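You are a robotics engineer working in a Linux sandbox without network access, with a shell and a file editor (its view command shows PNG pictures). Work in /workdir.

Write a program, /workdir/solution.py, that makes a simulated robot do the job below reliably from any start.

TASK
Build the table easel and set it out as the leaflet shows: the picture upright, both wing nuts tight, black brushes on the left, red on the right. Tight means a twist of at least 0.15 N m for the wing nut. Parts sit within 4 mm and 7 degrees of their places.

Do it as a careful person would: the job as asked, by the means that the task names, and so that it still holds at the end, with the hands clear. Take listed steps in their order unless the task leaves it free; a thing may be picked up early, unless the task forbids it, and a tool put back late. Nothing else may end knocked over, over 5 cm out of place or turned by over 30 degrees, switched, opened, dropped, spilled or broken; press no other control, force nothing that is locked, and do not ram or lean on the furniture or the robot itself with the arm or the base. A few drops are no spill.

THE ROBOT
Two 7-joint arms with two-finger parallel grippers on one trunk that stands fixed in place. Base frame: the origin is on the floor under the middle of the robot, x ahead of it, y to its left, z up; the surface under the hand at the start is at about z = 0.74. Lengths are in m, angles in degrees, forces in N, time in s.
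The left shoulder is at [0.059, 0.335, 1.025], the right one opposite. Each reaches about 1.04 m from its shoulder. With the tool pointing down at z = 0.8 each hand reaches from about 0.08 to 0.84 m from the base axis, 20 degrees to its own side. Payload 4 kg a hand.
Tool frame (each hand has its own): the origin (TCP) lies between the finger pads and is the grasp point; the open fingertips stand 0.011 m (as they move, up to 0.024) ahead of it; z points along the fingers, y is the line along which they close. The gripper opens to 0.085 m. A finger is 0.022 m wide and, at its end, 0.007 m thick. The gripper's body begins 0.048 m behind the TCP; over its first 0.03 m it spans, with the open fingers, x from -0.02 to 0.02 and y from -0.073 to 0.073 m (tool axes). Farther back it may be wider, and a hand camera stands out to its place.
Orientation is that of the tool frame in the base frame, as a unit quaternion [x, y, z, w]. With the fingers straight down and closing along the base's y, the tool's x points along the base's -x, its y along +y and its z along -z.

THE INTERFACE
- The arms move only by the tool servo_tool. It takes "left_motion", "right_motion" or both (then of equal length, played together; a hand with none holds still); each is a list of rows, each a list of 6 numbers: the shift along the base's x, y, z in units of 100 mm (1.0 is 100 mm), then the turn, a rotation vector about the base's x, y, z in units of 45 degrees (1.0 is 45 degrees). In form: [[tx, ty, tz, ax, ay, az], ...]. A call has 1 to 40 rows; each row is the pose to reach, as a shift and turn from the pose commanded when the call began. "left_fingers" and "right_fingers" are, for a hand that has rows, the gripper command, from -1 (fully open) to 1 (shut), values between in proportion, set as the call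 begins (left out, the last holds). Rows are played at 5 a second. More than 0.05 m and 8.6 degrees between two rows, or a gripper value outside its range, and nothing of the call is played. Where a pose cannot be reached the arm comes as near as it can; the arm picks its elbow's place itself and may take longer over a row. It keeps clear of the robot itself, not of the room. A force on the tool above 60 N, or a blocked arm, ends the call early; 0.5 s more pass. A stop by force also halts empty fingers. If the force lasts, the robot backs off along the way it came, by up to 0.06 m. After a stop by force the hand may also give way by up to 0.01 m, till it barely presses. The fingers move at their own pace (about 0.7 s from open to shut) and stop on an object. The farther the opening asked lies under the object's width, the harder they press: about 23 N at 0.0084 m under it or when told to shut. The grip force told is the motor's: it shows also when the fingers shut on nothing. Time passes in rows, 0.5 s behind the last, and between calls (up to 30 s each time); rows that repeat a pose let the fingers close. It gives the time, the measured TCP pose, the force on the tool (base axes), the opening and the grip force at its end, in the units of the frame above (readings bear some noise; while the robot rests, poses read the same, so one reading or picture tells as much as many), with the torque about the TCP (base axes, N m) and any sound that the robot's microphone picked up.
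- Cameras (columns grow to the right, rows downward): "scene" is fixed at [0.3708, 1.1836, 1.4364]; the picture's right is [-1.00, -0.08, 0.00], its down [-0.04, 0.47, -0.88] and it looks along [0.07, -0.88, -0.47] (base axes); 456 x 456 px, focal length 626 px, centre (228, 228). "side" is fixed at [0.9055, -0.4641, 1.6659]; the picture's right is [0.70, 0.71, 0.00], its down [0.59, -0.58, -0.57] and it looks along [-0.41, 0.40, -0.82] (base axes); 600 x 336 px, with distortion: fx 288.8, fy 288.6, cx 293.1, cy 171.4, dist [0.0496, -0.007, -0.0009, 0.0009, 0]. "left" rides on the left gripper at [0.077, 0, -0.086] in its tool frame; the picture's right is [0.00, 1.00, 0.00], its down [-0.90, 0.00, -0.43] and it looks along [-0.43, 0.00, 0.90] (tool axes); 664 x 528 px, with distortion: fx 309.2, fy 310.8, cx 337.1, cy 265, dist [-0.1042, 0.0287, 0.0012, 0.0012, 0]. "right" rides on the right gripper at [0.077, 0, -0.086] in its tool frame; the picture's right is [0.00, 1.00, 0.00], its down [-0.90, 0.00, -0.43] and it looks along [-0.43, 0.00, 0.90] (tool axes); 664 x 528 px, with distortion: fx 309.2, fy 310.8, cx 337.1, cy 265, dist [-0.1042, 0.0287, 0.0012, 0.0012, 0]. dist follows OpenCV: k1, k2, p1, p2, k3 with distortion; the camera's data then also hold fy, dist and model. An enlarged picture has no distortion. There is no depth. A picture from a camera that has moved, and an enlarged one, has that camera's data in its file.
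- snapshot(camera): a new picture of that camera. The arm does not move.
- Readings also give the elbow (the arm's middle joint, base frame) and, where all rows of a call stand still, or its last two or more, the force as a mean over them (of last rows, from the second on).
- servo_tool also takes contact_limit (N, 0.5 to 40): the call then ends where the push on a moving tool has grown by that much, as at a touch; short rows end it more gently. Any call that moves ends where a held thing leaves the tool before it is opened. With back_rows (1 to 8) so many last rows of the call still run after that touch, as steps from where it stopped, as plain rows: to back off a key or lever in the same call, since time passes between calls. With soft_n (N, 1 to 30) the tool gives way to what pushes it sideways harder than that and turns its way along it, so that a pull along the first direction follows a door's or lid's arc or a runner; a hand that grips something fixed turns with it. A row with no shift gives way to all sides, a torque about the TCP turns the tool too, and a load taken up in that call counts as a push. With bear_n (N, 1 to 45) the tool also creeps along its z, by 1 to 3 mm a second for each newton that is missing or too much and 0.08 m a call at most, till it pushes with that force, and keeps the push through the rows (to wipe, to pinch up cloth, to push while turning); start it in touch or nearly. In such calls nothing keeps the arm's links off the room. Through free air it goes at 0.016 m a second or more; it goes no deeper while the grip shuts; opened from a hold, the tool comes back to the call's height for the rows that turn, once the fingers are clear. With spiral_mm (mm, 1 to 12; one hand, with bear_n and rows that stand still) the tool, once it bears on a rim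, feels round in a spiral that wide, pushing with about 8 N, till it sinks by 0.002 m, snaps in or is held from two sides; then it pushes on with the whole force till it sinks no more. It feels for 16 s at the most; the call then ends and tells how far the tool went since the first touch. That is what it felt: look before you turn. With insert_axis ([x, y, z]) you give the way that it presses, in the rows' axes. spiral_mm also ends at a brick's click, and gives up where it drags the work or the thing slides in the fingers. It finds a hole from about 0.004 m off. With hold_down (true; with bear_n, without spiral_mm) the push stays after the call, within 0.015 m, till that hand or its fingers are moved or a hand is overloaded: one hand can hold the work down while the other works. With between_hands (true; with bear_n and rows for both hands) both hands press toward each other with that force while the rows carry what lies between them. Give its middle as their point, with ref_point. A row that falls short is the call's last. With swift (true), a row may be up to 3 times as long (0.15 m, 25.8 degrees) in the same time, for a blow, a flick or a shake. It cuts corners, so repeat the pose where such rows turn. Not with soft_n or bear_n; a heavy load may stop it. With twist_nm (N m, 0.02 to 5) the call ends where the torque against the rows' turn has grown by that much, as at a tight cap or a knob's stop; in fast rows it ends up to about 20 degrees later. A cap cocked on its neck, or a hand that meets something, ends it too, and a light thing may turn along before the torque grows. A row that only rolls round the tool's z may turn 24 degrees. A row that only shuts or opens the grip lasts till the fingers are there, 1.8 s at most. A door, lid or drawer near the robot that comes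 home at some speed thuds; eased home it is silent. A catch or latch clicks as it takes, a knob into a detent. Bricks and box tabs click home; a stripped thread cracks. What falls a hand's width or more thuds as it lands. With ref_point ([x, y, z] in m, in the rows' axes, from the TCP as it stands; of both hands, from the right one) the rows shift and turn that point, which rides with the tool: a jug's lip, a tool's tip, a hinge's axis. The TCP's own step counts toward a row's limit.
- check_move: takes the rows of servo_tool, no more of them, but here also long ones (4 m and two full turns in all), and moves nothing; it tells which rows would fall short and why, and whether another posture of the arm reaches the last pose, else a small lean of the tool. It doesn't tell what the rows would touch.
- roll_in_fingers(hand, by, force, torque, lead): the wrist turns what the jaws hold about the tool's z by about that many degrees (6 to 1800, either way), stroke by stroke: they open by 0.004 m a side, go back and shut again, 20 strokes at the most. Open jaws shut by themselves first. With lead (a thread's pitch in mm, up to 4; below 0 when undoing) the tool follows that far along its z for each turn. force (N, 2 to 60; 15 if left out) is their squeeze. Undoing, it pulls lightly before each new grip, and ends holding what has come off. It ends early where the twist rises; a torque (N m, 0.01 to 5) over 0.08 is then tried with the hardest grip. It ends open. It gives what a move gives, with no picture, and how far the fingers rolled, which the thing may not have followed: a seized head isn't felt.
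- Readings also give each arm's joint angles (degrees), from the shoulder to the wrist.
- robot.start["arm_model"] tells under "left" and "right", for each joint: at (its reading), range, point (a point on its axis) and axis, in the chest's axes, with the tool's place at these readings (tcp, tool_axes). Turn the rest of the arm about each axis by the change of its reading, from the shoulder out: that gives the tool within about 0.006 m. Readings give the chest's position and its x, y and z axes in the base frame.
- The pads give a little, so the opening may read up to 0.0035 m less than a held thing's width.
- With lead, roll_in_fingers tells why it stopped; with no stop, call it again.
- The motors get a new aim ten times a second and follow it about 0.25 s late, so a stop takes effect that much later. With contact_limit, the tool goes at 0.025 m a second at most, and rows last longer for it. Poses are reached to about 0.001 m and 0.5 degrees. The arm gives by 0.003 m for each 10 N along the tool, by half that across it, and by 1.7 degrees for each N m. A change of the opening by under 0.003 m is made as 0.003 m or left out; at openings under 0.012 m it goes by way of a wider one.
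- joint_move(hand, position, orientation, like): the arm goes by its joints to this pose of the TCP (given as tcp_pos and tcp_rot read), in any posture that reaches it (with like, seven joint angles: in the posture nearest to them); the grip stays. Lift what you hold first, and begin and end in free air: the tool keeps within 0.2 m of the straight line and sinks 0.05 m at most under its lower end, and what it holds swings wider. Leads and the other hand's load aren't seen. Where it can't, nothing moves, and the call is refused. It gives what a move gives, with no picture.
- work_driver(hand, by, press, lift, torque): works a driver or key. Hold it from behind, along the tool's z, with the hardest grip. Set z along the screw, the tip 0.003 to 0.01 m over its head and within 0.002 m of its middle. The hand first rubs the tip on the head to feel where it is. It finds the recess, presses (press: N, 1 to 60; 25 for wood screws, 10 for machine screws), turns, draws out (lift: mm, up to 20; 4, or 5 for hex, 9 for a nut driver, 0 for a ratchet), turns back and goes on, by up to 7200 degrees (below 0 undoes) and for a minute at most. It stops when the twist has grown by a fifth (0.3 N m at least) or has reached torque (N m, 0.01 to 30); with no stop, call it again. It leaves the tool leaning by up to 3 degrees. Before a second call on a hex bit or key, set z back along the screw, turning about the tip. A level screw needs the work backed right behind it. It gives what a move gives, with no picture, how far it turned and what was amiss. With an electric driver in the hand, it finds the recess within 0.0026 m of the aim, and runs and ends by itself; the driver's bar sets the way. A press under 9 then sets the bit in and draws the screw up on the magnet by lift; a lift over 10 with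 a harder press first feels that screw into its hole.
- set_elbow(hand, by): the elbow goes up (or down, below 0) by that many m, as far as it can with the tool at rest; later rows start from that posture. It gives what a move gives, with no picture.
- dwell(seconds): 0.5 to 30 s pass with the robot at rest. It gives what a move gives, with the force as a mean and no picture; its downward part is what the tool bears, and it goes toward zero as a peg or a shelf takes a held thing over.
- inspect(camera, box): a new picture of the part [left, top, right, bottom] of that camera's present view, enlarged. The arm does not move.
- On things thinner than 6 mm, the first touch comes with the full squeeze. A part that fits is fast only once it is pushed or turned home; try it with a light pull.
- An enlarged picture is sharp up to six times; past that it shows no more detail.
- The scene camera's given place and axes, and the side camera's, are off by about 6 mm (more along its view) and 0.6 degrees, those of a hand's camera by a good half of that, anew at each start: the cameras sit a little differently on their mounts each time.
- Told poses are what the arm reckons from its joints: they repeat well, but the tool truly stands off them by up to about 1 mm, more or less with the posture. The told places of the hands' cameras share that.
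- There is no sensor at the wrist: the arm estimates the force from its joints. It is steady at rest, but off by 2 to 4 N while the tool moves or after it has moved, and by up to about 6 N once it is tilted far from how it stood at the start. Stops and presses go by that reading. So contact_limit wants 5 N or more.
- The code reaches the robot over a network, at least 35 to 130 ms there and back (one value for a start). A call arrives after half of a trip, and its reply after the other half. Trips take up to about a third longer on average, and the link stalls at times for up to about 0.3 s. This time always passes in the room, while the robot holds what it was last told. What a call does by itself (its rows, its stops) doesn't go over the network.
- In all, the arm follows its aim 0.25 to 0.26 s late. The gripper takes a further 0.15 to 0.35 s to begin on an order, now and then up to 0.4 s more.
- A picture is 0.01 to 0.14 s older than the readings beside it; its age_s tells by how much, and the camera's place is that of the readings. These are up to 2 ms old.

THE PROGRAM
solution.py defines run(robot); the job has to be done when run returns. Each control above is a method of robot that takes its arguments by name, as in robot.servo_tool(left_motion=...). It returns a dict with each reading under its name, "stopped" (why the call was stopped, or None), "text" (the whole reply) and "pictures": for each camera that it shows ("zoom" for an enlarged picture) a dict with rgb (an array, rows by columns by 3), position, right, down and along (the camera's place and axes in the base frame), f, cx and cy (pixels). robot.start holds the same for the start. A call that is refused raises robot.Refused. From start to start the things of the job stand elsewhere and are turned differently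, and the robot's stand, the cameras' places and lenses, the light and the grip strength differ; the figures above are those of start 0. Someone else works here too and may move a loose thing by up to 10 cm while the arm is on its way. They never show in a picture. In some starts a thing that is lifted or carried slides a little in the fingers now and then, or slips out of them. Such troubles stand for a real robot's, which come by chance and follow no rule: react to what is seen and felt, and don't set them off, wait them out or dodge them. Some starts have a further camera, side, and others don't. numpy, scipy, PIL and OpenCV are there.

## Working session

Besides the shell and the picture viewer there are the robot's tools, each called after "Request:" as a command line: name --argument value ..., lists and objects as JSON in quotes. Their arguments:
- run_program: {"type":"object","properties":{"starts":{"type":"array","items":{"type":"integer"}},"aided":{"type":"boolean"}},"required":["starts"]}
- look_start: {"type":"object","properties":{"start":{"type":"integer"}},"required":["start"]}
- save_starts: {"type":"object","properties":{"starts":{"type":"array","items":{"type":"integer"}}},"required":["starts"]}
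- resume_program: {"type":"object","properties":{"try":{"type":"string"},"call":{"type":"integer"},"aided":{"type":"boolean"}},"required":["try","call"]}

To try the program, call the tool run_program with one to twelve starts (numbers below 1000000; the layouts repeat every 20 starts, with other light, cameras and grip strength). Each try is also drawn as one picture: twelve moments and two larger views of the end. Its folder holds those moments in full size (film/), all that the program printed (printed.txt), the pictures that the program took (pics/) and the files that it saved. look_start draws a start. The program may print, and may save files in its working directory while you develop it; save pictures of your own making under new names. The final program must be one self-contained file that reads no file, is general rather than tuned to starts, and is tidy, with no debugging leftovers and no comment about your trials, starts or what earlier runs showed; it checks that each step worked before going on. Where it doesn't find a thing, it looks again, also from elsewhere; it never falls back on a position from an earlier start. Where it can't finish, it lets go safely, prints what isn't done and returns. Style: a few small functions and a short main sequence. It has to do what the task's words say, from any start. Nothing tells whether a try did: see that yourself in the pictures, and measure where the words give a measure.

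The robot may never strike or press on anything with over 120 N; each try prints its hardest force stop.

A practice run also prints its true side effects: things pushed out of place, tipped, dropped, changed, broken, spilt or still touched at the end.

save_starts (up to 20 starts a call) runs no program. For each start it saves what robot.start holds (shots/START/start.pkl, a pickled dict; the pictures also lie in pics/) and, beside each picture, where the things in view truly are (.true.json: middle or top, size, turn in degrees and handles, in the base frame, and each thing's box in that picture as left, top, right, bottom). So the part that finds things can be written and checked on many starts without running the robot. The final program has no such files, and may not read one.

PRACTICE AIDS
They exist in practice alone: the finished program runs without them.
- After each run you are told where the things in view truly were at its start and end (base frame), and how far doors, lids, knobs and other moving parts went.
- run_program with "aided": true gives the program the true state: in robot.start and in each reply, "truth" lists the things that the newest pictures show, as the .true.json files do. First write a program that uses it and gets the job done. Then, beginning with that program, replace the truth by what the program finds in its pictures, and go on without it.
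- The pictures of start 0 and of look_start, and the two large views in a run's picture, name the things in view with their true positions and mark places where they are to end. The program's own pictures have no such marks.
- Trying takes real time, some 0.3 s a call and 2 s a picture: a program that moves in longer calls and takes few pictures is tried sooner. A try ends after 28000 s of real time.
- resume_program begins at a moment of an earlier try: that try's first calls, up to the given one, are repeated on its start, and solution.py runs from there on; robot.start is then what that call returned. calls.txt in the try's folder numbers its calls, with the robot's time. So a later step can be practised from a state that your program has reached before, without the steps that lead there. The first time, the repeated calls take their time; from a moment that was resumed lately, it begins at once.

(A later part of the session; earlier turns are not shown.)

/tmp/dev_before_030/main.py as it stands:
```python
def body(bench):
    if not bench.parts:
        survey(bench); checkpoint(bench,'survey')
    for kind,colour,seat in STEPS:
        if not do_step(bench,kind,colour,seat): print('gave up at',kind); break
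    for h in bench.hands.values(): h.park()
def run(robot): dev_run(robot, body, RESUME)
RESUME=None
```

View /tmp/a.png

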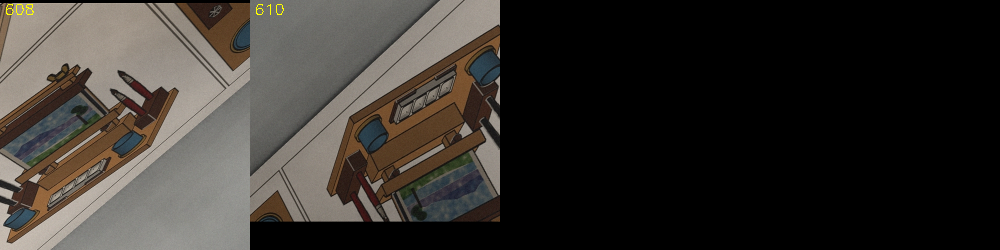

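```bash
cd /workdir; ls dev; wc dev/*.py; cat dev/build.sh; cat dev/main.py dev/devtail.py
```

```text
a_geometry.py
b_view.py
build.sh
c_kin.py
crop.py
d_parts.py
devtail.py
dim_base.py
dim_left.py
dim_right.py
e_hand.py
f_survey.py
fake.py
g_grips.py
grip.pkl
h_seeing.py
i_handling.py
j_nuts.py
k_job.py
kin.py
lib0.py
log.sh
m1.py
main.py
main_full.py
mont.py
mounts0.pkl
offsim.py
plantest.py
seg.sh
show.py
sub.py
sum.sh
survey0.pkl
tools.py
x1.py
x2.py
x3.py
   244   1300   9926 dev/a_geometry.py
   209   1596  12699 dev/b_view.py
   112    803   6699 dev/c_kin.py
     8     37    622 dev/crop.py
   191   1443   9942 dev/d_parts.py
    76    506   4368 dev/devtail.py
    26     63   1751 dev/dim_base.py
    33     77   2386 dev/dim_left.py
    31     91   2839 dev/dim_right.py
   385   2217  19114 dev/e_hand.py
   253   1709  13517 dev/f_survey.py
    40    347   2791 dev/fake.py
   289   2509  18106 dev/g_grips.py
   163   1055   8319 dev/h_seeing.py
   279   1554  12797 dev/i_handling.py
   148    874   6907 dev/j_nuts.py
   167    822   7109 dev/k_job.py
    16     35    910 dev/kin.py
    49    398   2527 dev/lib0.py
    17     44    885 dev/m1.py
    13     49    515 dev/main.py
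     8     29    307 dev/main_full.py
    14     41    649 dev/mont.py
    56    262   3445 dev/offsim.py
    28    102   2098 dev/plantest.py
    21     75   1265 dev/show.py
     4     24    297 dev/sub.py
   107    393   6350 dev/tools.py
    28    119   1483 dev/x1.py
    33    130   2349 dev/x2.py
    14     48    829 dev/x3.py
  3062  18752 163801 total
#!/bin/bash
# dev build: sources + tracing harness + the given main
cd /workdir; cat dev/[a-z]_*.py dev/devtail.py ${1:-dev/main.py} > solution.py; python3 -c "import ast;ast.parse(open('solution.py').read())"; python3 -m pyflakes solution.py 2>/dev/null | grep -v "imported but\|redefinition" | head
def body(bench):
    try:
        if not bench.parts:
            find_kit(bench); checkpoint(bench,'survey')
        for step in STEPS:
            do_step(bench, *step)
        look_over(bench); print('all done'); trace('ALL DONE')
    except Trouble as trouble:
        print('Stopped:', trouble, [kind for kind, _, seat in STEPS if not is_done(bench, seat)][:1]); trace('STOPPED', trouble)
    for hand in bench.hands.values():
        stand_clear(hand)
def run(robot): dev_run(robot, body, RESUME)
RESUME=None


import pickle, time, re, sys
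np.set_printoptions(precision=2, suppress=True, linewidth=200)
def fmt(v):
    if isinstance(v, np.ndarray) and v.shape == (4, 4):
        return '<%s|%s>' % (' '.join('%.1f' % x for x in v[:3, 3] * 1000), ' '.join('%.1f' % x for x in turn_of(v)))
    if isinstance(v, (float, np.floating)): return '%.3g' % v
    return str(v)
class Spy:
    def __init__(self, robot):
        self.r = robot; self.n = 0; self.t = robot.start.get('time', 0); self.views = []
        self.start = robot.start; self.Refused = robot.Refused; self.last = robot.start
    def odd(self, name, text):
        text = text.replace('the force on the tool changed by as much as was asked', 'TOUCH').replace("; the commanded pose now lies on the row's line, as far along as the tool got", '')
        trace('  *', name, text[:400])
    def __getattr__(self, name):
        def call(**kw):
            r = getattr(self.r, name)(**kw); self.n += 1; self.t = r.get('time', self.t)
            if 'time' in r: self.last = r
            odd = [l for l in r.get('text', '').split('\n') if l.strip() and not re.match(r'(time|left_|right_|chest|head pan|picture|Picture|\w+ joints allow)', l.strip())]
            if odd and name not in ('snapshot', 'inspect'): self.odd(name, ' / '.join(odd))
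            return r
        return call
SPY = None
LOGF = []
STIFF = []
def trace(*a):
    LOGF.append('[%d %.0fs] ' % (SPY.n if SPY else 0, SPY.t if SPY else 0) + ' '.join(fmt(v) for v in a))
    if not SPY: print(LOGF[-1])
def state_of(bench, full=False):
    return dict(lost=[{k: v for k, v in vars(p).items() if k != 'shape'} for p in bench.lost], parts=[{k: v for k, v in vars(p).items() if k != 'shape'} for p in bench.parts], clutter=bench.clutter, strays=np.float32(bench.strays) if full else None,
                hands={s: dict(mount=h.mount.copy(), bias=h.bias, pose=h.pose, hold=h.hold, taken=h.taken, width=h.width, opening=h.opening, joints=h.joints,
                               load=bench.parts.index(h.load) if h.load else None) for s, h in bench.hands.items()})
def restore(bench, st):
    bench.parts = []
    for d in st['parts']:
        p = Part(d['kind'], d['pose']); vars(p).update(d); bench.parts.append(p); p.pose = p.pose.copy(); p.pose[:3, :3] = Rotation.from_matrix(p.pose[:3, :3]).as_matrix()
    bench.clutter = st['clutter']; bench.lost = []
    for d in st.get('lost', []):
        p = Part(d['kind'], d['pose']); vars(p).update(d); bench.lost.append(p)
    for p, d in zip(bench.parts, st['parts']):
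        if 'fast' not in d: p.fast = p.seat is not None
    if st.get('strays') is not None: bench.strays = st['strays'].astype(float)
    for s, d in st['hands'].items():
        h = bench.hands[s]; h.mount[:] = d['mount']; h.bias, h.pose, h.hold = d['bias'], d['pose'], d['hold']
        h.taken = d.get('taken'); h.width = d.get('width', 0)
        h.load = bench.parts[d['load']] if d['load'] is not None else None
STATES = {}
LOOKS = []
_look = Hand.look
def look(self, *a, **k):
    v = _look(self, *a, **k)
    LOOKS.append(dict(n=SPY.n, side=self.side, screens=v.screens, state=state_of(self.bench)))
    return v
Hand.look = look
def checkpoint(bench, name):
    STATES[SPY.n] = state_of(bench, True); trace('=== checkpoint', name)
def dev_run(robot, body, resume=None):
    global SPY
    SPY = Spy(robot)
    if resume:
        old = pickle.load(open('/workdir/runs/%s/dev.pkl' % resume[0], 'rb'))
        SPY.start = {**old['start'], **{k: v for k, v in robot.start.items() if k != 'pictures'}}
        SPY.start['pictures'] = old['start']['pictures']; SPY.start['arm_model'] = old['start']['arm_model']; SPY.n = resume[1]
        STATES.update({k: v for k, v in old['states'].items() if k <= resume[1]})
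    t0 = time.time()
    try:
        bench = Bench(SPY)
        if resume: restore(bench, old['states'][resume[-1]]); STATES[resume[1]] = old['states'][resume[-1]]
        body(bench)
    except Exception:
        import traceback; e = traceback.format_exc(); trace('EXC', ' < '.join(re.findall(r'line (\d+, in \w+)', e)[::-1][:6]), e.strip().split('\n')[-1]); print(LOGF[-1][-300:])
    trace('real', time.time() - t0, 'cpu', time.process_time()); print(LOGF[-1])
    open('log.txt', 'w').write('\n'.join(LOGF) + '\n')
    pickle.dump(dict(start=SPY.start, states=STATES, looks=LOOKS, stiff=STIFF), open('dev.pkl', 'wb'))
```

```bash
cd /workdir; cat dev/d_parts.py dev/e_hand.py
```

```text
# ----------------------------------------------------------------------------------------------
# The kit, in mm. Each part's frame has x away from the robot, y to the left and z up as it is laid out.
# ----------------------------------------------------------------------------------------------
TABLE = 0.74
SIDES = {'right': -1, 'left': 1}
SOCKETS = shift(0.0572, 0, 0.055) @ ry(11)      # the top of the leaning block, in the base's frame
FOOT = SOCKETS @ shift(z=-0.030)                # midway between the feet of the uprights
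STUD = shift(z=0.226)                           # the tip of an upright's screw
CAMERA = shift(0.077, 0, -0.086) @ turn([-19.93, -19.93, 88.4])
FULL_OPENING = 0.0853
TIPS = [0, 1, 5, 6]                             # which of the gripper's boxes are the fingers' ends


def at(x=0.0, y=0.0, z=0.0):
    """A shift given in mm."""
    return shift(x * MM, y * MM, z * MM)


def base_shape():
    shape = Shape(8).block((-100, -150, 0), (100, 150, 18.4)).block((-21, -85, -40), (21, 85, 0), SOCKETS)
    for side in (-1, 1):
        shape.square(0, 60 * side, 0, 18.6, SOCKETS)
        shape.block((0, 128.2 * side - 14, 18), (90, 128.2 * side + 14, 53.6))
        shape.ring(18, 128.2 * side, 53.6, 5.4, count=12).ring(72, 128.2 * side, 53.6, 5.4, count=12)
        shape.ring(-62.2, 112.2 * side, 27.8, 22.7).ring(-62.2, 112.2 * side, 27.8, 26)
        for yaw in range(0, 360, 45):
            shape.solid((23.5, -9, 18), (24.5, 9, 27.5), at(-62.2, 112.2 * side) @ rz(yaw))
        for low, high in (((24, 20), (28, 56)), ((-28, 20), (-24, 56)), ((-28, 56), (28, 60))):
            shape.block((*low, 18.4), (*high, 24), at(-64.2) @ rz(90 - 90 * side), foot=True)
    return shape


def tray_shape(front, holder_x, holder_size):
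    shape = Shape(10).solid((front, -115, 0), (front + 300, 115, 6))
    for inset in (0, 5):
        x0, x1, y = front + inset, front + 300 - inset, 115 - inset
        shape.outline([(x0, -y, 9.6), (x1, -y, 9.6), (x1, y, 9.6), (x0, y, 9.6)])
    for x in (front, front + 295):
        shape.solid((x, -115, 0), (x + 5, 115, 10))
    for y in (-115, 110):
        shape.solid((front, y, 0), (front + 300, y + 5, 10))
    width, length, height = holder_size
    return shape.block((holder_x - width / 2, -length / 2, 6), (holder_x + width / 2, length / 2, height))


def wood_tray_shape():
    shape = tray_shape(-165, 108, (32.8, 168, 32.5))
    for x in (40, 62):
        shape.solid((x, -62, 6), (x + 8, -38, 25.5)).solid((x, 38, 6), (x + 8, 62, 25.5))
    for y in (-35, 35):
        shape.solid((-81, y - 5, 6), (-45, y + 5, 14)).solid((-136, y - 5, 6), (-120, y + 5, 13))
    return shape


def small_tray_shape():
    shape = tray_shape(-156, 117, (30, 200, 37.5))
    for y in (25, 75):
        shape.solid((-60, y - 7, 6), (-36, y + 7, 23)).solid((-65, -y - 4, 6), (-57, -y + 4, 14))
    return shape


def stud_shape(count):
    """The screw on top of an upright, about its tip."""
    shape = Shape().ring(0, 0, 0, 2.05, count=count).ring(0, 0, -1, 2.95, count=count, soft=True)
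    return shape.rod((0, 0, -10), (0, 0, -1.5), 2.95, count=count // 2).solid((-1.4, -1.4, -21), (1.4, 1.4, 0))


def upright_shape():
    shape = Shape(8).block((-9, -9, 0), (9, 9, 201), foot=True).solid((-7, -7, 201), (7, 7, 205))
    shape.outline([(-7, -7, 205), (7, -7, 205), (7, 7, 205), (-7, 7, 205)])
    for side in (rz(0), rz(90), rz(180), rz(270)):
        shape.edge((9, -9, 0), (9, 9, 0), X, frame=side, count=8)
    return shape.ring(0, 0, 0, 3.1, frame=at(-9, 0, 50) @ ry(-90), count=12).include(stud_shape(8), STUD)


def peg_shape():
    shape = Shape().rod((-13, 0, 0), (-1, 0, 0), 7).rod((5, 0, 0), (22, 0, 0), 3).solid((-16, -5, -5), (0, 5, 5))
    shape.ring(0, 0, -0.2, 7, frame=ry(90), soft=True).ring(0, 0, 15.45, 6.6, frame=ry(-90), soft=True)
    return shape.ring(0, 0, 25.2, 2.5, frame=ry(90), count=16, soft=True).solid((0, -2, -2), (25, 2, 2))


def slider_shape(length, thickness, lip):
    """The ledge or the clamp bar: a slat with two square holes and a lip along its front."""
    shape = Shape(6).block((-24, -length / 2, 0), (24, length / 2, thickness), foot=True)
    shape.block((-24, -length / 2, lip[0]), (-20, length / 2, lip[1]))
    return shape.square(7, 60, thickness, 19.2).square(7, -60, thickness, 19.2)


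def rail_shape():
    return Shape(6).block((-12, -80, 0), (12, 80, 10), foot=True).ring(0, 60, 10, 3.66).ring(0, -60, 10, 3.66)


def nut_shape():
    shape = Shape(2).rod((0, 0, 1), (0, 0, 8), 7, count=5).solid((-4.5, -4.5, 0), (4.5, 4.5, 9))
    shape.ring(0, 0, 0, 6.9, face=-Z, wall=True).ring(0, 0, 9, 6.9, wall=True).ring(0, 0, 9, 2.7, count=8)
    wing = np.array([(7, 2), (13, 5), (16, 15.3), (15.3, 17.2), (13, 18.1), (10, 18), (8.2, 16.5), (5.8, 9)])
    for side in (rz(0), rz(180)):
        shape.solid((-2, 8.5, 6), (2, 13.5, 17), side)
        for a, b in zip(wing, wing[1:]):
            count = int(np.ceil(np.linalg.norm(b - a) / 1.5))
            shape.edge((2, *a), (2, *b), X, frame=side, count=count).edge((-2, *a), (-2, *b), -X, frame=side, count=count)
    return shape


def pot_shape():
    shape = Shape().ring(0, 0, 42, 22, count=36, wall=True).ring(0, 0, 42, 19, count=36).rod((0, 0, 4), (0, 0, 38), 22)
    shape.ring(0, 0, 0.3, 22, face=-Z, count=24, wall=True)
    for yaw in (0, 45, 90, 135):
        shape.solid((-20, -8.4, 0), (20, 8.4, 41), rz(yaw))
    return shape


def brush_shape():
    shape = Shape().rod((0, 0, 5), (0, 0, 35), 4.0, 4.46, count=8).rod((0, 0, 35), (0, 0, 60), 4.46, 4.8, count=6)
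    shape.rod((0, 0, 60), (0, 0, 85), 4.8, 5.3, count=6).rod((0, 0, 85), (0, 0, 110), 5.3, 4.9, count=6)
    shape.ring(0, 0, 110.5, 5, face=None, count=24).ring(0, 0, 138.5, 4.3, face=None, count=24)
    return shape.ring(0, 0, 0.3, 2.6, face=-Z, count=16, wall=True).solid((-3, -3, 3), (3, 3, 168)).solid((-1.5, -1.5, 0), (1.5, 1.5, 3))


SHAPES = {
    'base': base_shape(), 'wood tray': wood_tray_shape(), 'small tray': small_tray_shape(),
    'upright': upright_shape(), 'peg': peg_shape(), 'ledge': slider_shape(190, 16, (16, 23)),
    'picture': Shape(6).block((-6, -74, 0), (6, 74, 105), foot=True), 'clamp bar': slider_shape(170, 14.2, (-7, 0)),
    'head rail': rail_shape(), 'washer': Shape().ring(0, 0, 2, 9, count=32).ring(0, 0, 2, 3.4).solid((-6, -6, 0), (6, 6, 2)),
    'nut': nut_shape(), 'palette': Shape(5).block((-23, -55, 0), (23, 55, 16), foot=True), 'pot': pot_shape(),
    'brush': brush_shape(),
}

# Where the parts are packed, in their tray's frame.
PACKED = {
    'wood tray': [('upright', at(108, -60, 6)), ('upright', at(108, 60, 6)), ('ledge', at(0, 0, 6)),
                  ('picture', at(55, 0, 6)), ('clamp bar', at(-65, 0, 14.4)), ('head rail', at(-128, 0, 13))],
    'small tray': [('peg', at(-62, 75, 21)), ('peg', at(-62, 25, 21)), ('washer', at(-61, -25, 15)),
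                   ('washer', at(-61, -75, 15)), ('palette', at(0, 0, 6))]
                  + [('brush', at(117, y, 6)) for y in (75, 25, -25, -75)],
}

# The ways in which a loose part may lie, the handiest first: its middle over the origin and its length along y.
RESTS = {
    'upright': [at(0, 113, 9) @ rx(90) @ rz(roll) for roll in (-90, 0, 180, 90)],
    'peg': [at(0, -4.5, 7) @ rz(90), at(z=16) @ ry(-90)],
    'ledge': [at(), at(-11, 0, 24) @ ry(90), at(11, 0, 24) @ ry(-90), at(z=19.5) @ ry(171)],
    'picture': [at(), at(-52.5, 0, 6) @ ry(90), at(52.5, 0, 6) @ ry(-90)],
    'clamp bar': [at(z=3.7) @ ry(9), at(-4, 0, 24) @ ry(90), at(4, 0, 24) @ ry(-90), at(z=14.2) @ ry(180)],
    'head rail': [at(), at(-5, 0, 12) @ ry(90)],
    'washer': [at()],
    'nut': [at()] + [at(-9, 0, 7) @ ry(90) @ rz(roll) for roll in (-19, 19)] + [at(-7, 0, 11.4) @ ry(124)],
    'palette': [at(), at(-8, 0, 23) @ ry(90), at(z=16) @ ry(180)],
    'pot': [at(), at(-21, 0, 22) @ ry(90)],
    'brush': [at(0, 84, 5) @ rx(90)],
}
ON_STUD = ('washer', 'nut')
LEANS = {'upright': 30, 'peg': 30, 'ledge': 10, 'clamp bar': 10, 'head rail': 20, 'nut': 28, 'palette': 10, 'pot': 15, 'brush': 20}
FOOTPRINTS = {'upright': (18, 226), 'peg': (14, 40), 'ledge': (48, 190), 'picture': (105, 148), 'clamp bar': (48, 170),
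              'head rail': (24, 160), 'washer': (18, 18), 'nut': (26, 26), 'palette': (46, 110), 'pot': (44, 44),
              'brush': (10, 168)}

# The logarithms of red over green and of green over blue.
CHROMAS = {'nut': (0.16, 0.5), 'pot': (-0.42, -0.22), 'clamp bar': (0.34, 0.22), 'peg': (0.34, 0.22),
           'upright': (0.28, 0.42), 'ledge': (0.28, 0.42), 'head rail': (0.28, 0.42)}


def finger_tip(opening):
    """How far the fingertips stand ahead of the TCP, in mm."""
    return np.sqrt(57 ** 2 - (opening / MM / 2 - 5) ** 2) - 32.7


@functools.lru_cache(maxsize=None)
def gripper_boxes(opening):
    """The gripper, its camera and the wrist in the tool's frame."""
    half, tip, shape = opening / MM / 2, finger_tip(opening), Shape()
    lean = np.degrees(np.arcsin((half - 5) / 57))
    for side in (rz(0), rz(180)):
        shape.solid((-11, half, tip - 38), (11, half + 7.3, tip), side)
        shape.solid((-8, half + 7, tip - 38), (8, half + 13.5, tip - 5), side)
        shape.solid((-14, half + 3, tip - 58), (14, half + 31, tip - 39), side)
        shape.solid((-19.5, -6, -6), (19.5, 6, 62), side @ at(0, 12.7, -77) @ rx(-lean))
        shape.solid((-14, -7, -48), (14, 8, 0), side @ at(0, half + 26, tip - 49) @ rx(36 - 0.85 * lean))
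    shape.solid((-20, -37, -92), (20, 37, -48)).solid((-55, -20, -128), (-20, 20, -78)).solid((63, -22, -122), (100, 22, -80))
    shape.solid((-38, -38, -150), (38, 38, -90)).solid((-45, -45, -345), (45, 45, -150))
    return shape.solid((45, -47, -185), (75, 47, -150)).boxes


def pad_shape(opening):
    half, tip = opening / MM / 2, finger_tip(opening)
    shape = Shape(4)
    for side in (rz(0), rz(180)):
        shape.block((-11.3, half, tip - 37), (11.3, half + 7.1, tip - 0.2), side, foot=True)
    return shape


# ----------------------------------------------------------------------------------------------
# The hands and what stands around them
# ----------------------------------------------------------------------------------------------
ROOM = 0.018        # the least gap to things on a way through the air
SLIDE = 0.015       # and that much more under a load, which may slide in the fingers


class Trouble(Exception):
    """A step did not work."""


class Lost(Trouble):
    """A part is not where it was thought to be."""

    def __init__(self, part):
        super().__init__(f'the {part.kind} is not where it was')
        self.part = part


class Part:
    def __init__(self, kind, pose):
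        self.kind, self.pose, self.shape = kind, pose, SHAPES[kind]
        self.seat = None        # once it is built in, its place in the base's frame
        self.fast = False       # whether it has been checked there
        self.lay = pose         # where it was last at rest
        self.colour = None
        self.failed = []        # grips that did not work on it

    @property
    def middle(self):
        corners = corners_of(self.shape.boxes)
        return carry(self.pose, (corners.min(axis=0) + corners.max(axis=0)) / 2)

    @property
    def boxes(self):
        return self.pose @ self.shape.boxes


class Bench:
    """All that is known of the table."""

    def __init__(self, robot):
        self.parts, self.lost = [], []
        self.strays = np.zeros((0, 6))      # points in the scans, with their colours, that no part accounts for
        self.clutter = NO_BOXES
        self.table = Shape().solid((0, -1000, 640), (1300, 1000, 740)).boxes
        self.hands = {side: Hand(robot, side, self) for side in SIDES}

    def all(self, kind):
        return [part for part in self.parts if part.kind == kind]

    @property
    def base(self):
        return self.all('base')[0]

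    def seated(self, seat):
        return next((part for part in self.parts if np.array_equal(part.seat, seat)), None)

    @property
    def built(self):
        """The base, the uprights on it, and then the other parts that are in their seats."""
        seated = [part for part in self.parts if part.seat is not None]
        return [self.base] + sorted(seated, key=lambda part: part.kind != 'upright')

    def screens(self, *but):
        """The boxes of the parts that are at rest, which may hide things from a camera."""
        but += tuple(hand.load for hand in self.hands.values())
        return np.concatenate([NO_BOXES] + [part.boxes for part in self.parts if part not in but])

    def things(self, *but):
        return np.concatenate([self.screens(*but), self.table, self.clutter])

    def obstacles(self, hand):
        return np.concatenate([self.things(), hand.other.boxes()])

    def floor(self, points, *but):
        """The height of whatever would bear a thing laid down at each of the points."""
        heights = np.full(len(points), TABLE)
        for box in self.screens(*but):
            top = box[2, 3] + np.abs(box[2, :3]).max()
            if top < TABLE + 0.065:
                heights[(distance_to([box], np.c_[points[:, :2], np.full(len(points), box[2, 3])]) < MM) & (heights < top)] = top
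        return heights

    def distances(self, points):
        """How far each point lies from the nearest part, the trays' bare floors aside."""
        return distance_to([box for part in self.parts for box in part.boxes[part.kind in PACKED:]], points[:, :3])

    def note(self, points):
        """Keeps the points that no part accounts for, and makes columns to keep clear of where they crowd."""
        distances = self.distances(points)
        self.strays, points = points[distances > 0.005], points[distances > 0.025]
        if self.parts:
            points = points[distance_to([self.base.boxes[0] @ np.diag([1, 1, 30, 1])], points[:, :3]) > 0.01]
        voxels, counts = np.unique(np.floor((points[:, :3] - TABLE * Z) / 0.015), axis=0, return_counts=True)
        heights = {(x, y): z for x, y, z in voxels[counts > 30] if z > 0}
        self.clutter = np.array([at(15 * x + 7.5, 15 * y + 7.5, TABLE / MM) @ np.diag([0.0075, 0.0075, 0.015 * (z + 1), 1])
                                 for (x, y), z in heights.items()]).reshape(-1, 4, 4)

    def tops(self, *but):
        """Points on the things that are tall enough to be in a forearm's way."""
        corners = corners_of(self.things(*but))
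        return np.unique(np.round(corners[corners[:, 2] > TABLE + 0.15] / 0.03), axis=0) * 0.03


class Hand:
    """One arm with its gripper and camera. pose is where the tool is meant to be, felt where it reads."""

    def __init__(self, robot, side, bench):
        self.robot, self.side, self.bench = robot, side, bench
        self.chain = Chain(robot.start, side)
        self.mount, self.bias = np.zeros(6), np.eye(4)
        self.lens = View(robot.start['pictures'][side], self.mount)
        self.load = None                        # the part in the fingers
        self.hold = self.taken = None           # its pose in the tool's frame: now, and as it was taken
        self.width = 0.0                        # the opening as it was taken
        self.misses = 0                         # how often it has failed to put its load in
        self.read(robot.start)
        self.pose = self.felt

    @property
    def other(self):
        return self.bench.hands['left' if self.side == 'right' else 'right']

    @property
    def felt(self):
        return self.told @ self.bias

    def boxes(self):
        """The gripper in the base frame."""
        return self.felt @ gripper_boxes(round(self.opening, 3))

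    def read(self, reply):
        self.told = shift(*reply[self.side + '_tcp_pos'])
        self.told[:3, :3] = Rotation.from_quat(reply[self.side + '_tcp_rot']).as_matrix()
        self.joints = np.array(reply[self.side + '_joint angles'], float)
        self.force = np.array(reply[self.side + '_ft_force'], float)
        self.torque = np.array(reply[self.side + '_ft_torque'], float)
        self.opening = reply[self.side + '_opening']
        if self.load:
            self.load.pose = self.felt @ self.hold
            if self.opening < self.width - 3.5 * MM or 'left the tool' in (reply['stopped'] or ''):
                part, self.load, self.pose = self.load, None, self.felt
                raise Lost(part)

    def pick_up(self, part, hold):
        self.load, self.hold, self.taken, self.width, self.misses = part, hold, hold, self.opening, 0

    @property
    def grip(self):
        """The grip that the hand has on its load."""
        return types.SimpleNamespace(pose=inv(self.hold), width=self.width, open=self.width + 9 * MM, blind=False)

    def let_go(self):
        self.load = None
        self.fingers(self.width + 9 * MM)

    def back_off(self, distance):
        """Draws the fingers back along themselves."""
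        start = self.felt if apart(self.pose, self.felt)[0] > 3 * MM else self.pose
        self.follow(line(start, start @ shift(z=-0.015), 0.005) + line(start @ shift(z=-0.015), start @ shift(z=-distance), 0.015))
        self.pose = self.felt

    def follow(self, poses, **options):
        """Plays one row for each pose. Gives the reason if it was stopped."""
        for first in range(0, len(poses), 40):
            some = poses[first:first + 40]
            rows = [[*(place_of(pose) - place_of(self.pose)) * 10, *turn_of(pose @ inv(self.pose)) / 45] for pose in some]
            try:
                reply = self.robot.servo_tool(**{self.side + '_motion': np.round(rows, 6).tolist()}, **options)
            except self.robot.Refused as refusal:
                raise Trouble(str(refusal)) from refusal
            self.read(reply)
            astray = reply['stopped'] or 'bear_n' in options or 'soft_n' in options
            self.pose = self.felt if astray else some[-1]
            if reply['stopped']:
                return reply['stopped']
        return None

    def go(self, *poses, step=0.025, **options):
        return self.follow(path_through([self.pose, *poses], step)[1:] + [poses[-1]], **options)

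    def aim(self, pose):
        """Goes to a pose nearby, and then makes up for what the arm is off by."""
        for _ in range(3):
            self.go(pose, step=0.004)
            if apart(self.felt, pose)[0] < 0.6 * MM:
                break
            self.settle()

    def creep(self, pose, way, step, limit):
        """Goes along the way to the pose, unless it is held up twice on end by limit N. Gives the way that is left."""
        left, stalls = (place_of(pose) - place_of(self.felt)) @ way, 0
        for _ in range(12):
            stop = self.go(moved(pose, -max(left - 1.5 * MM, 0) * way), pose, step=step, contact_limit=limit)
            before, left = left, (place_of(pose) - place_of(self.felt)) @ way
            stalls = stalls + 1 if left > before - 1.2 * MM else 0
            trace('  creep', left * 1000, stop and 'stop', self.force)
            if not stop or left < 1.2 * MM or stalls > 1:
                break
        return left

    def fingers(self, opening):
        command = float(np.clip(1 - 2 * opening / FULL_OPENING, -1, 1))
        self.follow([self.pose], **{self.side + '_fingers': command})

    def look(self, points=None):
        """A new picture from this hand's camera, enlarged about the points if they fill little of it."""
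        box = None
        if points is not None:
            self.lens.told = self.felt @ CAMERA
            pixels = self.lens.project(points)
            middle, half = (pixels.max(axis=0) + pixels.min(axis=0)) / 2, np.ptp(pixels, axis=0) / 2 + 12
            half = np.array(self.lens.size) / 2 * max(0.2, *(2 * half / self.lens.size))
            if half[0] < 0.4 * self.lens.size[0]:
                middle = np.clip(middle, half, self.lens.size - half)
                box = [int(value) for value in (*middle - half, *middle + half)]
        if box:
            picture = self.robot.inspect(camera=self.side, box=box)['pictures']['zoom']
        else:
            picture = self.robot.snapshot(camera=self.side)['pictures'][self.side]
        view = View(picture, self.mount)
        self.bias = inv(self.told) @ view.told @ inv(CAMERA)
        self.settle()
        view.screens = np.concatenate([self.boxes()[:11], self.other.boxes()])
        if self.load:
            self.load.pose = self.felt @ self.hold
        return view

    def look_past_load(self, points=None):
        """Like look, for fitting other things than the load."""
        view = self.look(points)
        if self.load:
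            view.screens = np.concatenate([view.screens, self.load.boxes])
        return view

    def settle(self):
        """With the tool in free air, brings the pose that it is meant to have nearer to the one that it has."""
        distance, angle = apart(self.pose, self.felt)
        self.pose = self.felt if distance > 2 * MM or angle > 0.8 else line(self.pose, self.felt, distance / 3.5 + 1e-9)[0]

    def travel(self, goal, then=(), short=False):
        """Takes the tool to the goal by a clear way, in a posture that lets it go on through the poses in then.

        With short it stays in free air, before the last straight piece."""
        for ahead in (None, 0.42, 0.55):
            if ahead:
                self.rise_to(ahead, 0.25 * SIDES[self.side], 1.12)
            route = self.best_route(goal, then)
            if route:
                return self.drive(*route[:2], route[2][:1] if short else route[2])
        raise Trouble('there is no clear way for the arm')

    def drive(self, leave, posture, arrive):
        """Servoes through some poses, swings to the posture if there is one, and servoes through the others."""
        if posture is None:
            stop = self.follow(leave + arrive + arrive[-1:])
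        else:
            stop = self.follow(leave) or self.swing(posture) or self.go(arrive[0]) or self.follow(arrive[1:] + arrive[-1:])
        if stop or apart(self.felt, arrive[-1])[0] > max(6 * MM, self.gap_finder()(self.felt) * 2):
            self.pose = self.felt
            trace('short', arrive[-1], self.felt, self.joints, posture)
            raise Trouble(stop or 'the arm fell short')
        self.settle()

    def best_route(self, goal, then=()):
        """The first route that is about as good as can be, else the best of them, else None."""
        self.mind_surroundings()
        wanted = self.chain.postures_for([goal, *then], self.joints)
        if not wanted:
            raise Trouble('the arm cannot reach there')
        best = np.inf, None
        for cost, route in itertools.islice(self.routes(goal, then, wanted), 60):
            best = min(best, (cost, route), key=lambda option: option[0])
            if best[0] < wanted[0][0] + 0.6:
                break
        return best[1]

    def routes(self, goal, then, wanted):
        """Clear routes to the goal with their costs, the shortest first."""
        chain, gap = self.chain, self.gap_finder(SLIDE)
        limit = max(BEARABLE, chain.strain(self.joints[None])[0] + 1)
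        onward = path_through([goal, *then], 0.1, 20)
        outs = [(out, *chain.track(self.joints, line(self.pose, out, 0.03), limit)) for out in self.ways_out(self.pose)]
        pairs = itertools.product([out[:2] for out in outs if np.isfinite(out[2][0])], self.ways_out(goal))
        for (out, start), back in sorted(pairs, key=lambda pair: length_of([self.pose, pair[0][0], pair[1], goal])):
            leave = [] if out is self.pose else line(self.pose, out, 0.02) + [out]
            arrive = [back] if back is goal else [back] + line(back, goal, 0.02)
            if all(gap(pose) > ROOM for pose in line(out, back, 0.015, 4)):
                end, strain = chain.track(start, line(out, back, 0.04) + arrive, limit)
                cost = 0.02 * strain[0] + chain.track(end, onward)[1][0]
                yield cost, (leave + line(out, back, 0.04), None, arrive)
            for cost, posture in wanted:
                end, strain = chain.track(posture, line(goal, back, 0.03))
                postures = np.linspace(start[0], end[0], int(np.abs(end - start).max() / 2) + 2)
                if max(strain[0], *chain.strain(postures)) < limit and all(gap(pose) > ROOM for pose in chain.forward(postures)[0]):
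                    yield cost + 0.02 * strain[0] + 0.3, (leave, end[0], arrive)

    def mind_surroundings(self):
        self.chain.avoid = np.concatenate([self.other.chain.column, self.other.chain.limbs(self.other.joints)[0]])
        self.chain.tops = self.bench.tops()

    def gap_finder(self, slid=0.0):
        """A function that tells how near to things the gripper and its load, if it slid down, come with the tool at a pose."""
        gripper, obstacles = gripper_boxes(round(self.opening, 3)), self.bench.obstacles(self)
        load = self.hold @ self.load.shape.boxes if self.load else NO_BOXES
        return lambda pose: clearance(np.concatenate([pose @ gripper, pose @ load, moved(pose, -slid * Z) @ load]), obstacles, ROOM + MM)

    def ways_out(self, pose):
        """Poses in free air that the tool gets to in a straight line without coming nearer to anything."""
        gap, air = self.gap_finder(), self.gap_finder(SLIDE)
        least, found = min(gap(pose) - 1.5 * MM, 0.011), [pose] * bool(air(pose) > ROOM)
        for way in unit([Z, Z - X, Z - 0.2 * X, Z - pose[:3, 2], -pose[:3, 2], Z + 0.3 * Y, Z - 0.3 * Y]):
            for step in range(1, 27):
                out = moved(pose, 0.01 * step * way)
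                if gap(out) < least:
                    break
                if step in (4, 8, 15, 26) and air(out) > ROOM and all(apart(out, other)[0] > 0.035 for other in found):
                    found.append(out)
        return found

    def swing(self, posture):
        """Moves the joints straight to the posture, a piece at a time."""
        for step in np.linspace(self.joints, posture, int(np.abs(posture - self.joints).max() / 50) + 2)[1:]:
            pose = self.chain.forward(step)[0][0]
            try:
                reply = self.robot.joint_move(hand=self.side, position=place_of(pose).tolist(), like=step.tolist(),
                                              orientation=Rotation.from_matrix(pose[:3, :3]).as_quat().tolist())
            except self.robot.Refused as refusal:
                trace('refused', refusal, self.joints, step)
                return str(refusal)
            self.read(reply)
            self.pose = self.felt
            if reply['stopped']:
                return reply['stopped']
        return None

    def travel_to_easiest(self, goals, flaw=lambda goal: 0):
        """Goes to one of the goals; the earlier ones in the list are the better."""
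        self.mind_surroundings()
        gap = self.gap_finder(SLIDE)
        goals = [goal for goal in goals if gap(goal) > ROOM]
        costs = [self.chain.effort([goal], self.joints) + 0.03 * rank + 3 * flaw(goal) for rank, goal in enumerate(goals)]
        for rank in np.argsort(costs)[:min(5, np.isfinite(costs).sum())]:
            route = self.best_route(goals[rank])
            if route:
                return self.drive(*route)
        raise Trouble('there is no room for the hand')

    @property
    def yaw(self):
        return yaw_of(self.pose @ ry(180))

    def go_and_look(self, target, distance, yaws=None, leans=(10, 25, -10, 40), points=None, unlike=None):
        """A view of the target from about that distance, the wrist leant toward the shoulder, unlike another view."""
        yaws = self.yaw + np.array([0, 35, -35, 80, -80, 180]) if yaws is None else yaws
        axis = unit(np.cross(Z, self.chain.points[1] - target))
        eye = place_of(CAMERA) + distance * unit((-0.26, 0, 0.97))
        goals = [shift(*target) @ turn(axis * lean) @ pointing(yaw, 0) @ shift(*-eye) for lean in leans for yaw in yaws]
        things = self.bench.screens()
        eyes = [place_of(goal @ CAMERA) for goal in goals]
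        self.travel_to_easiest([goal for goal, eye in zip(goals, eyes)
                                if not (unlike and np.linalg.norm(eye - place_of(unlike.pose)) < 0.35 * distance)],
                               lambda goal: hidden(place_of(goal @ CAMERA), around(shift(*target + 0.015 * Z), 0.012), things).mean())
        return self.look_past_load(points)

    def scan(self):
        """Three views, each a small step from the first."""
        camera, views = self.pose @ CAMERA, [self.look()]
        for step in (shift(x=0.04), shift(y=0.04)):
            self.travel(camera @ step @ inv(CAMERA))
            views.append(self.look())
        return views

    def rise_to(self, x, y, z):
        """Goes to that place, pointing down."""
        self.travel_to_easiest([shift(x, y, z) @ pointing(self.yaw + more, 0) for more in (0, 25, -25, 60, -60)])

    def park(self):
        """Takes the hand out of the other's way."""
        place = np.array([0.38, 0.45 * SIDES[self.side], 1.1])
        if np.linalg.norm(place_of(self.pose) - place) > 0.03:
            self.rise_to(*place)
```

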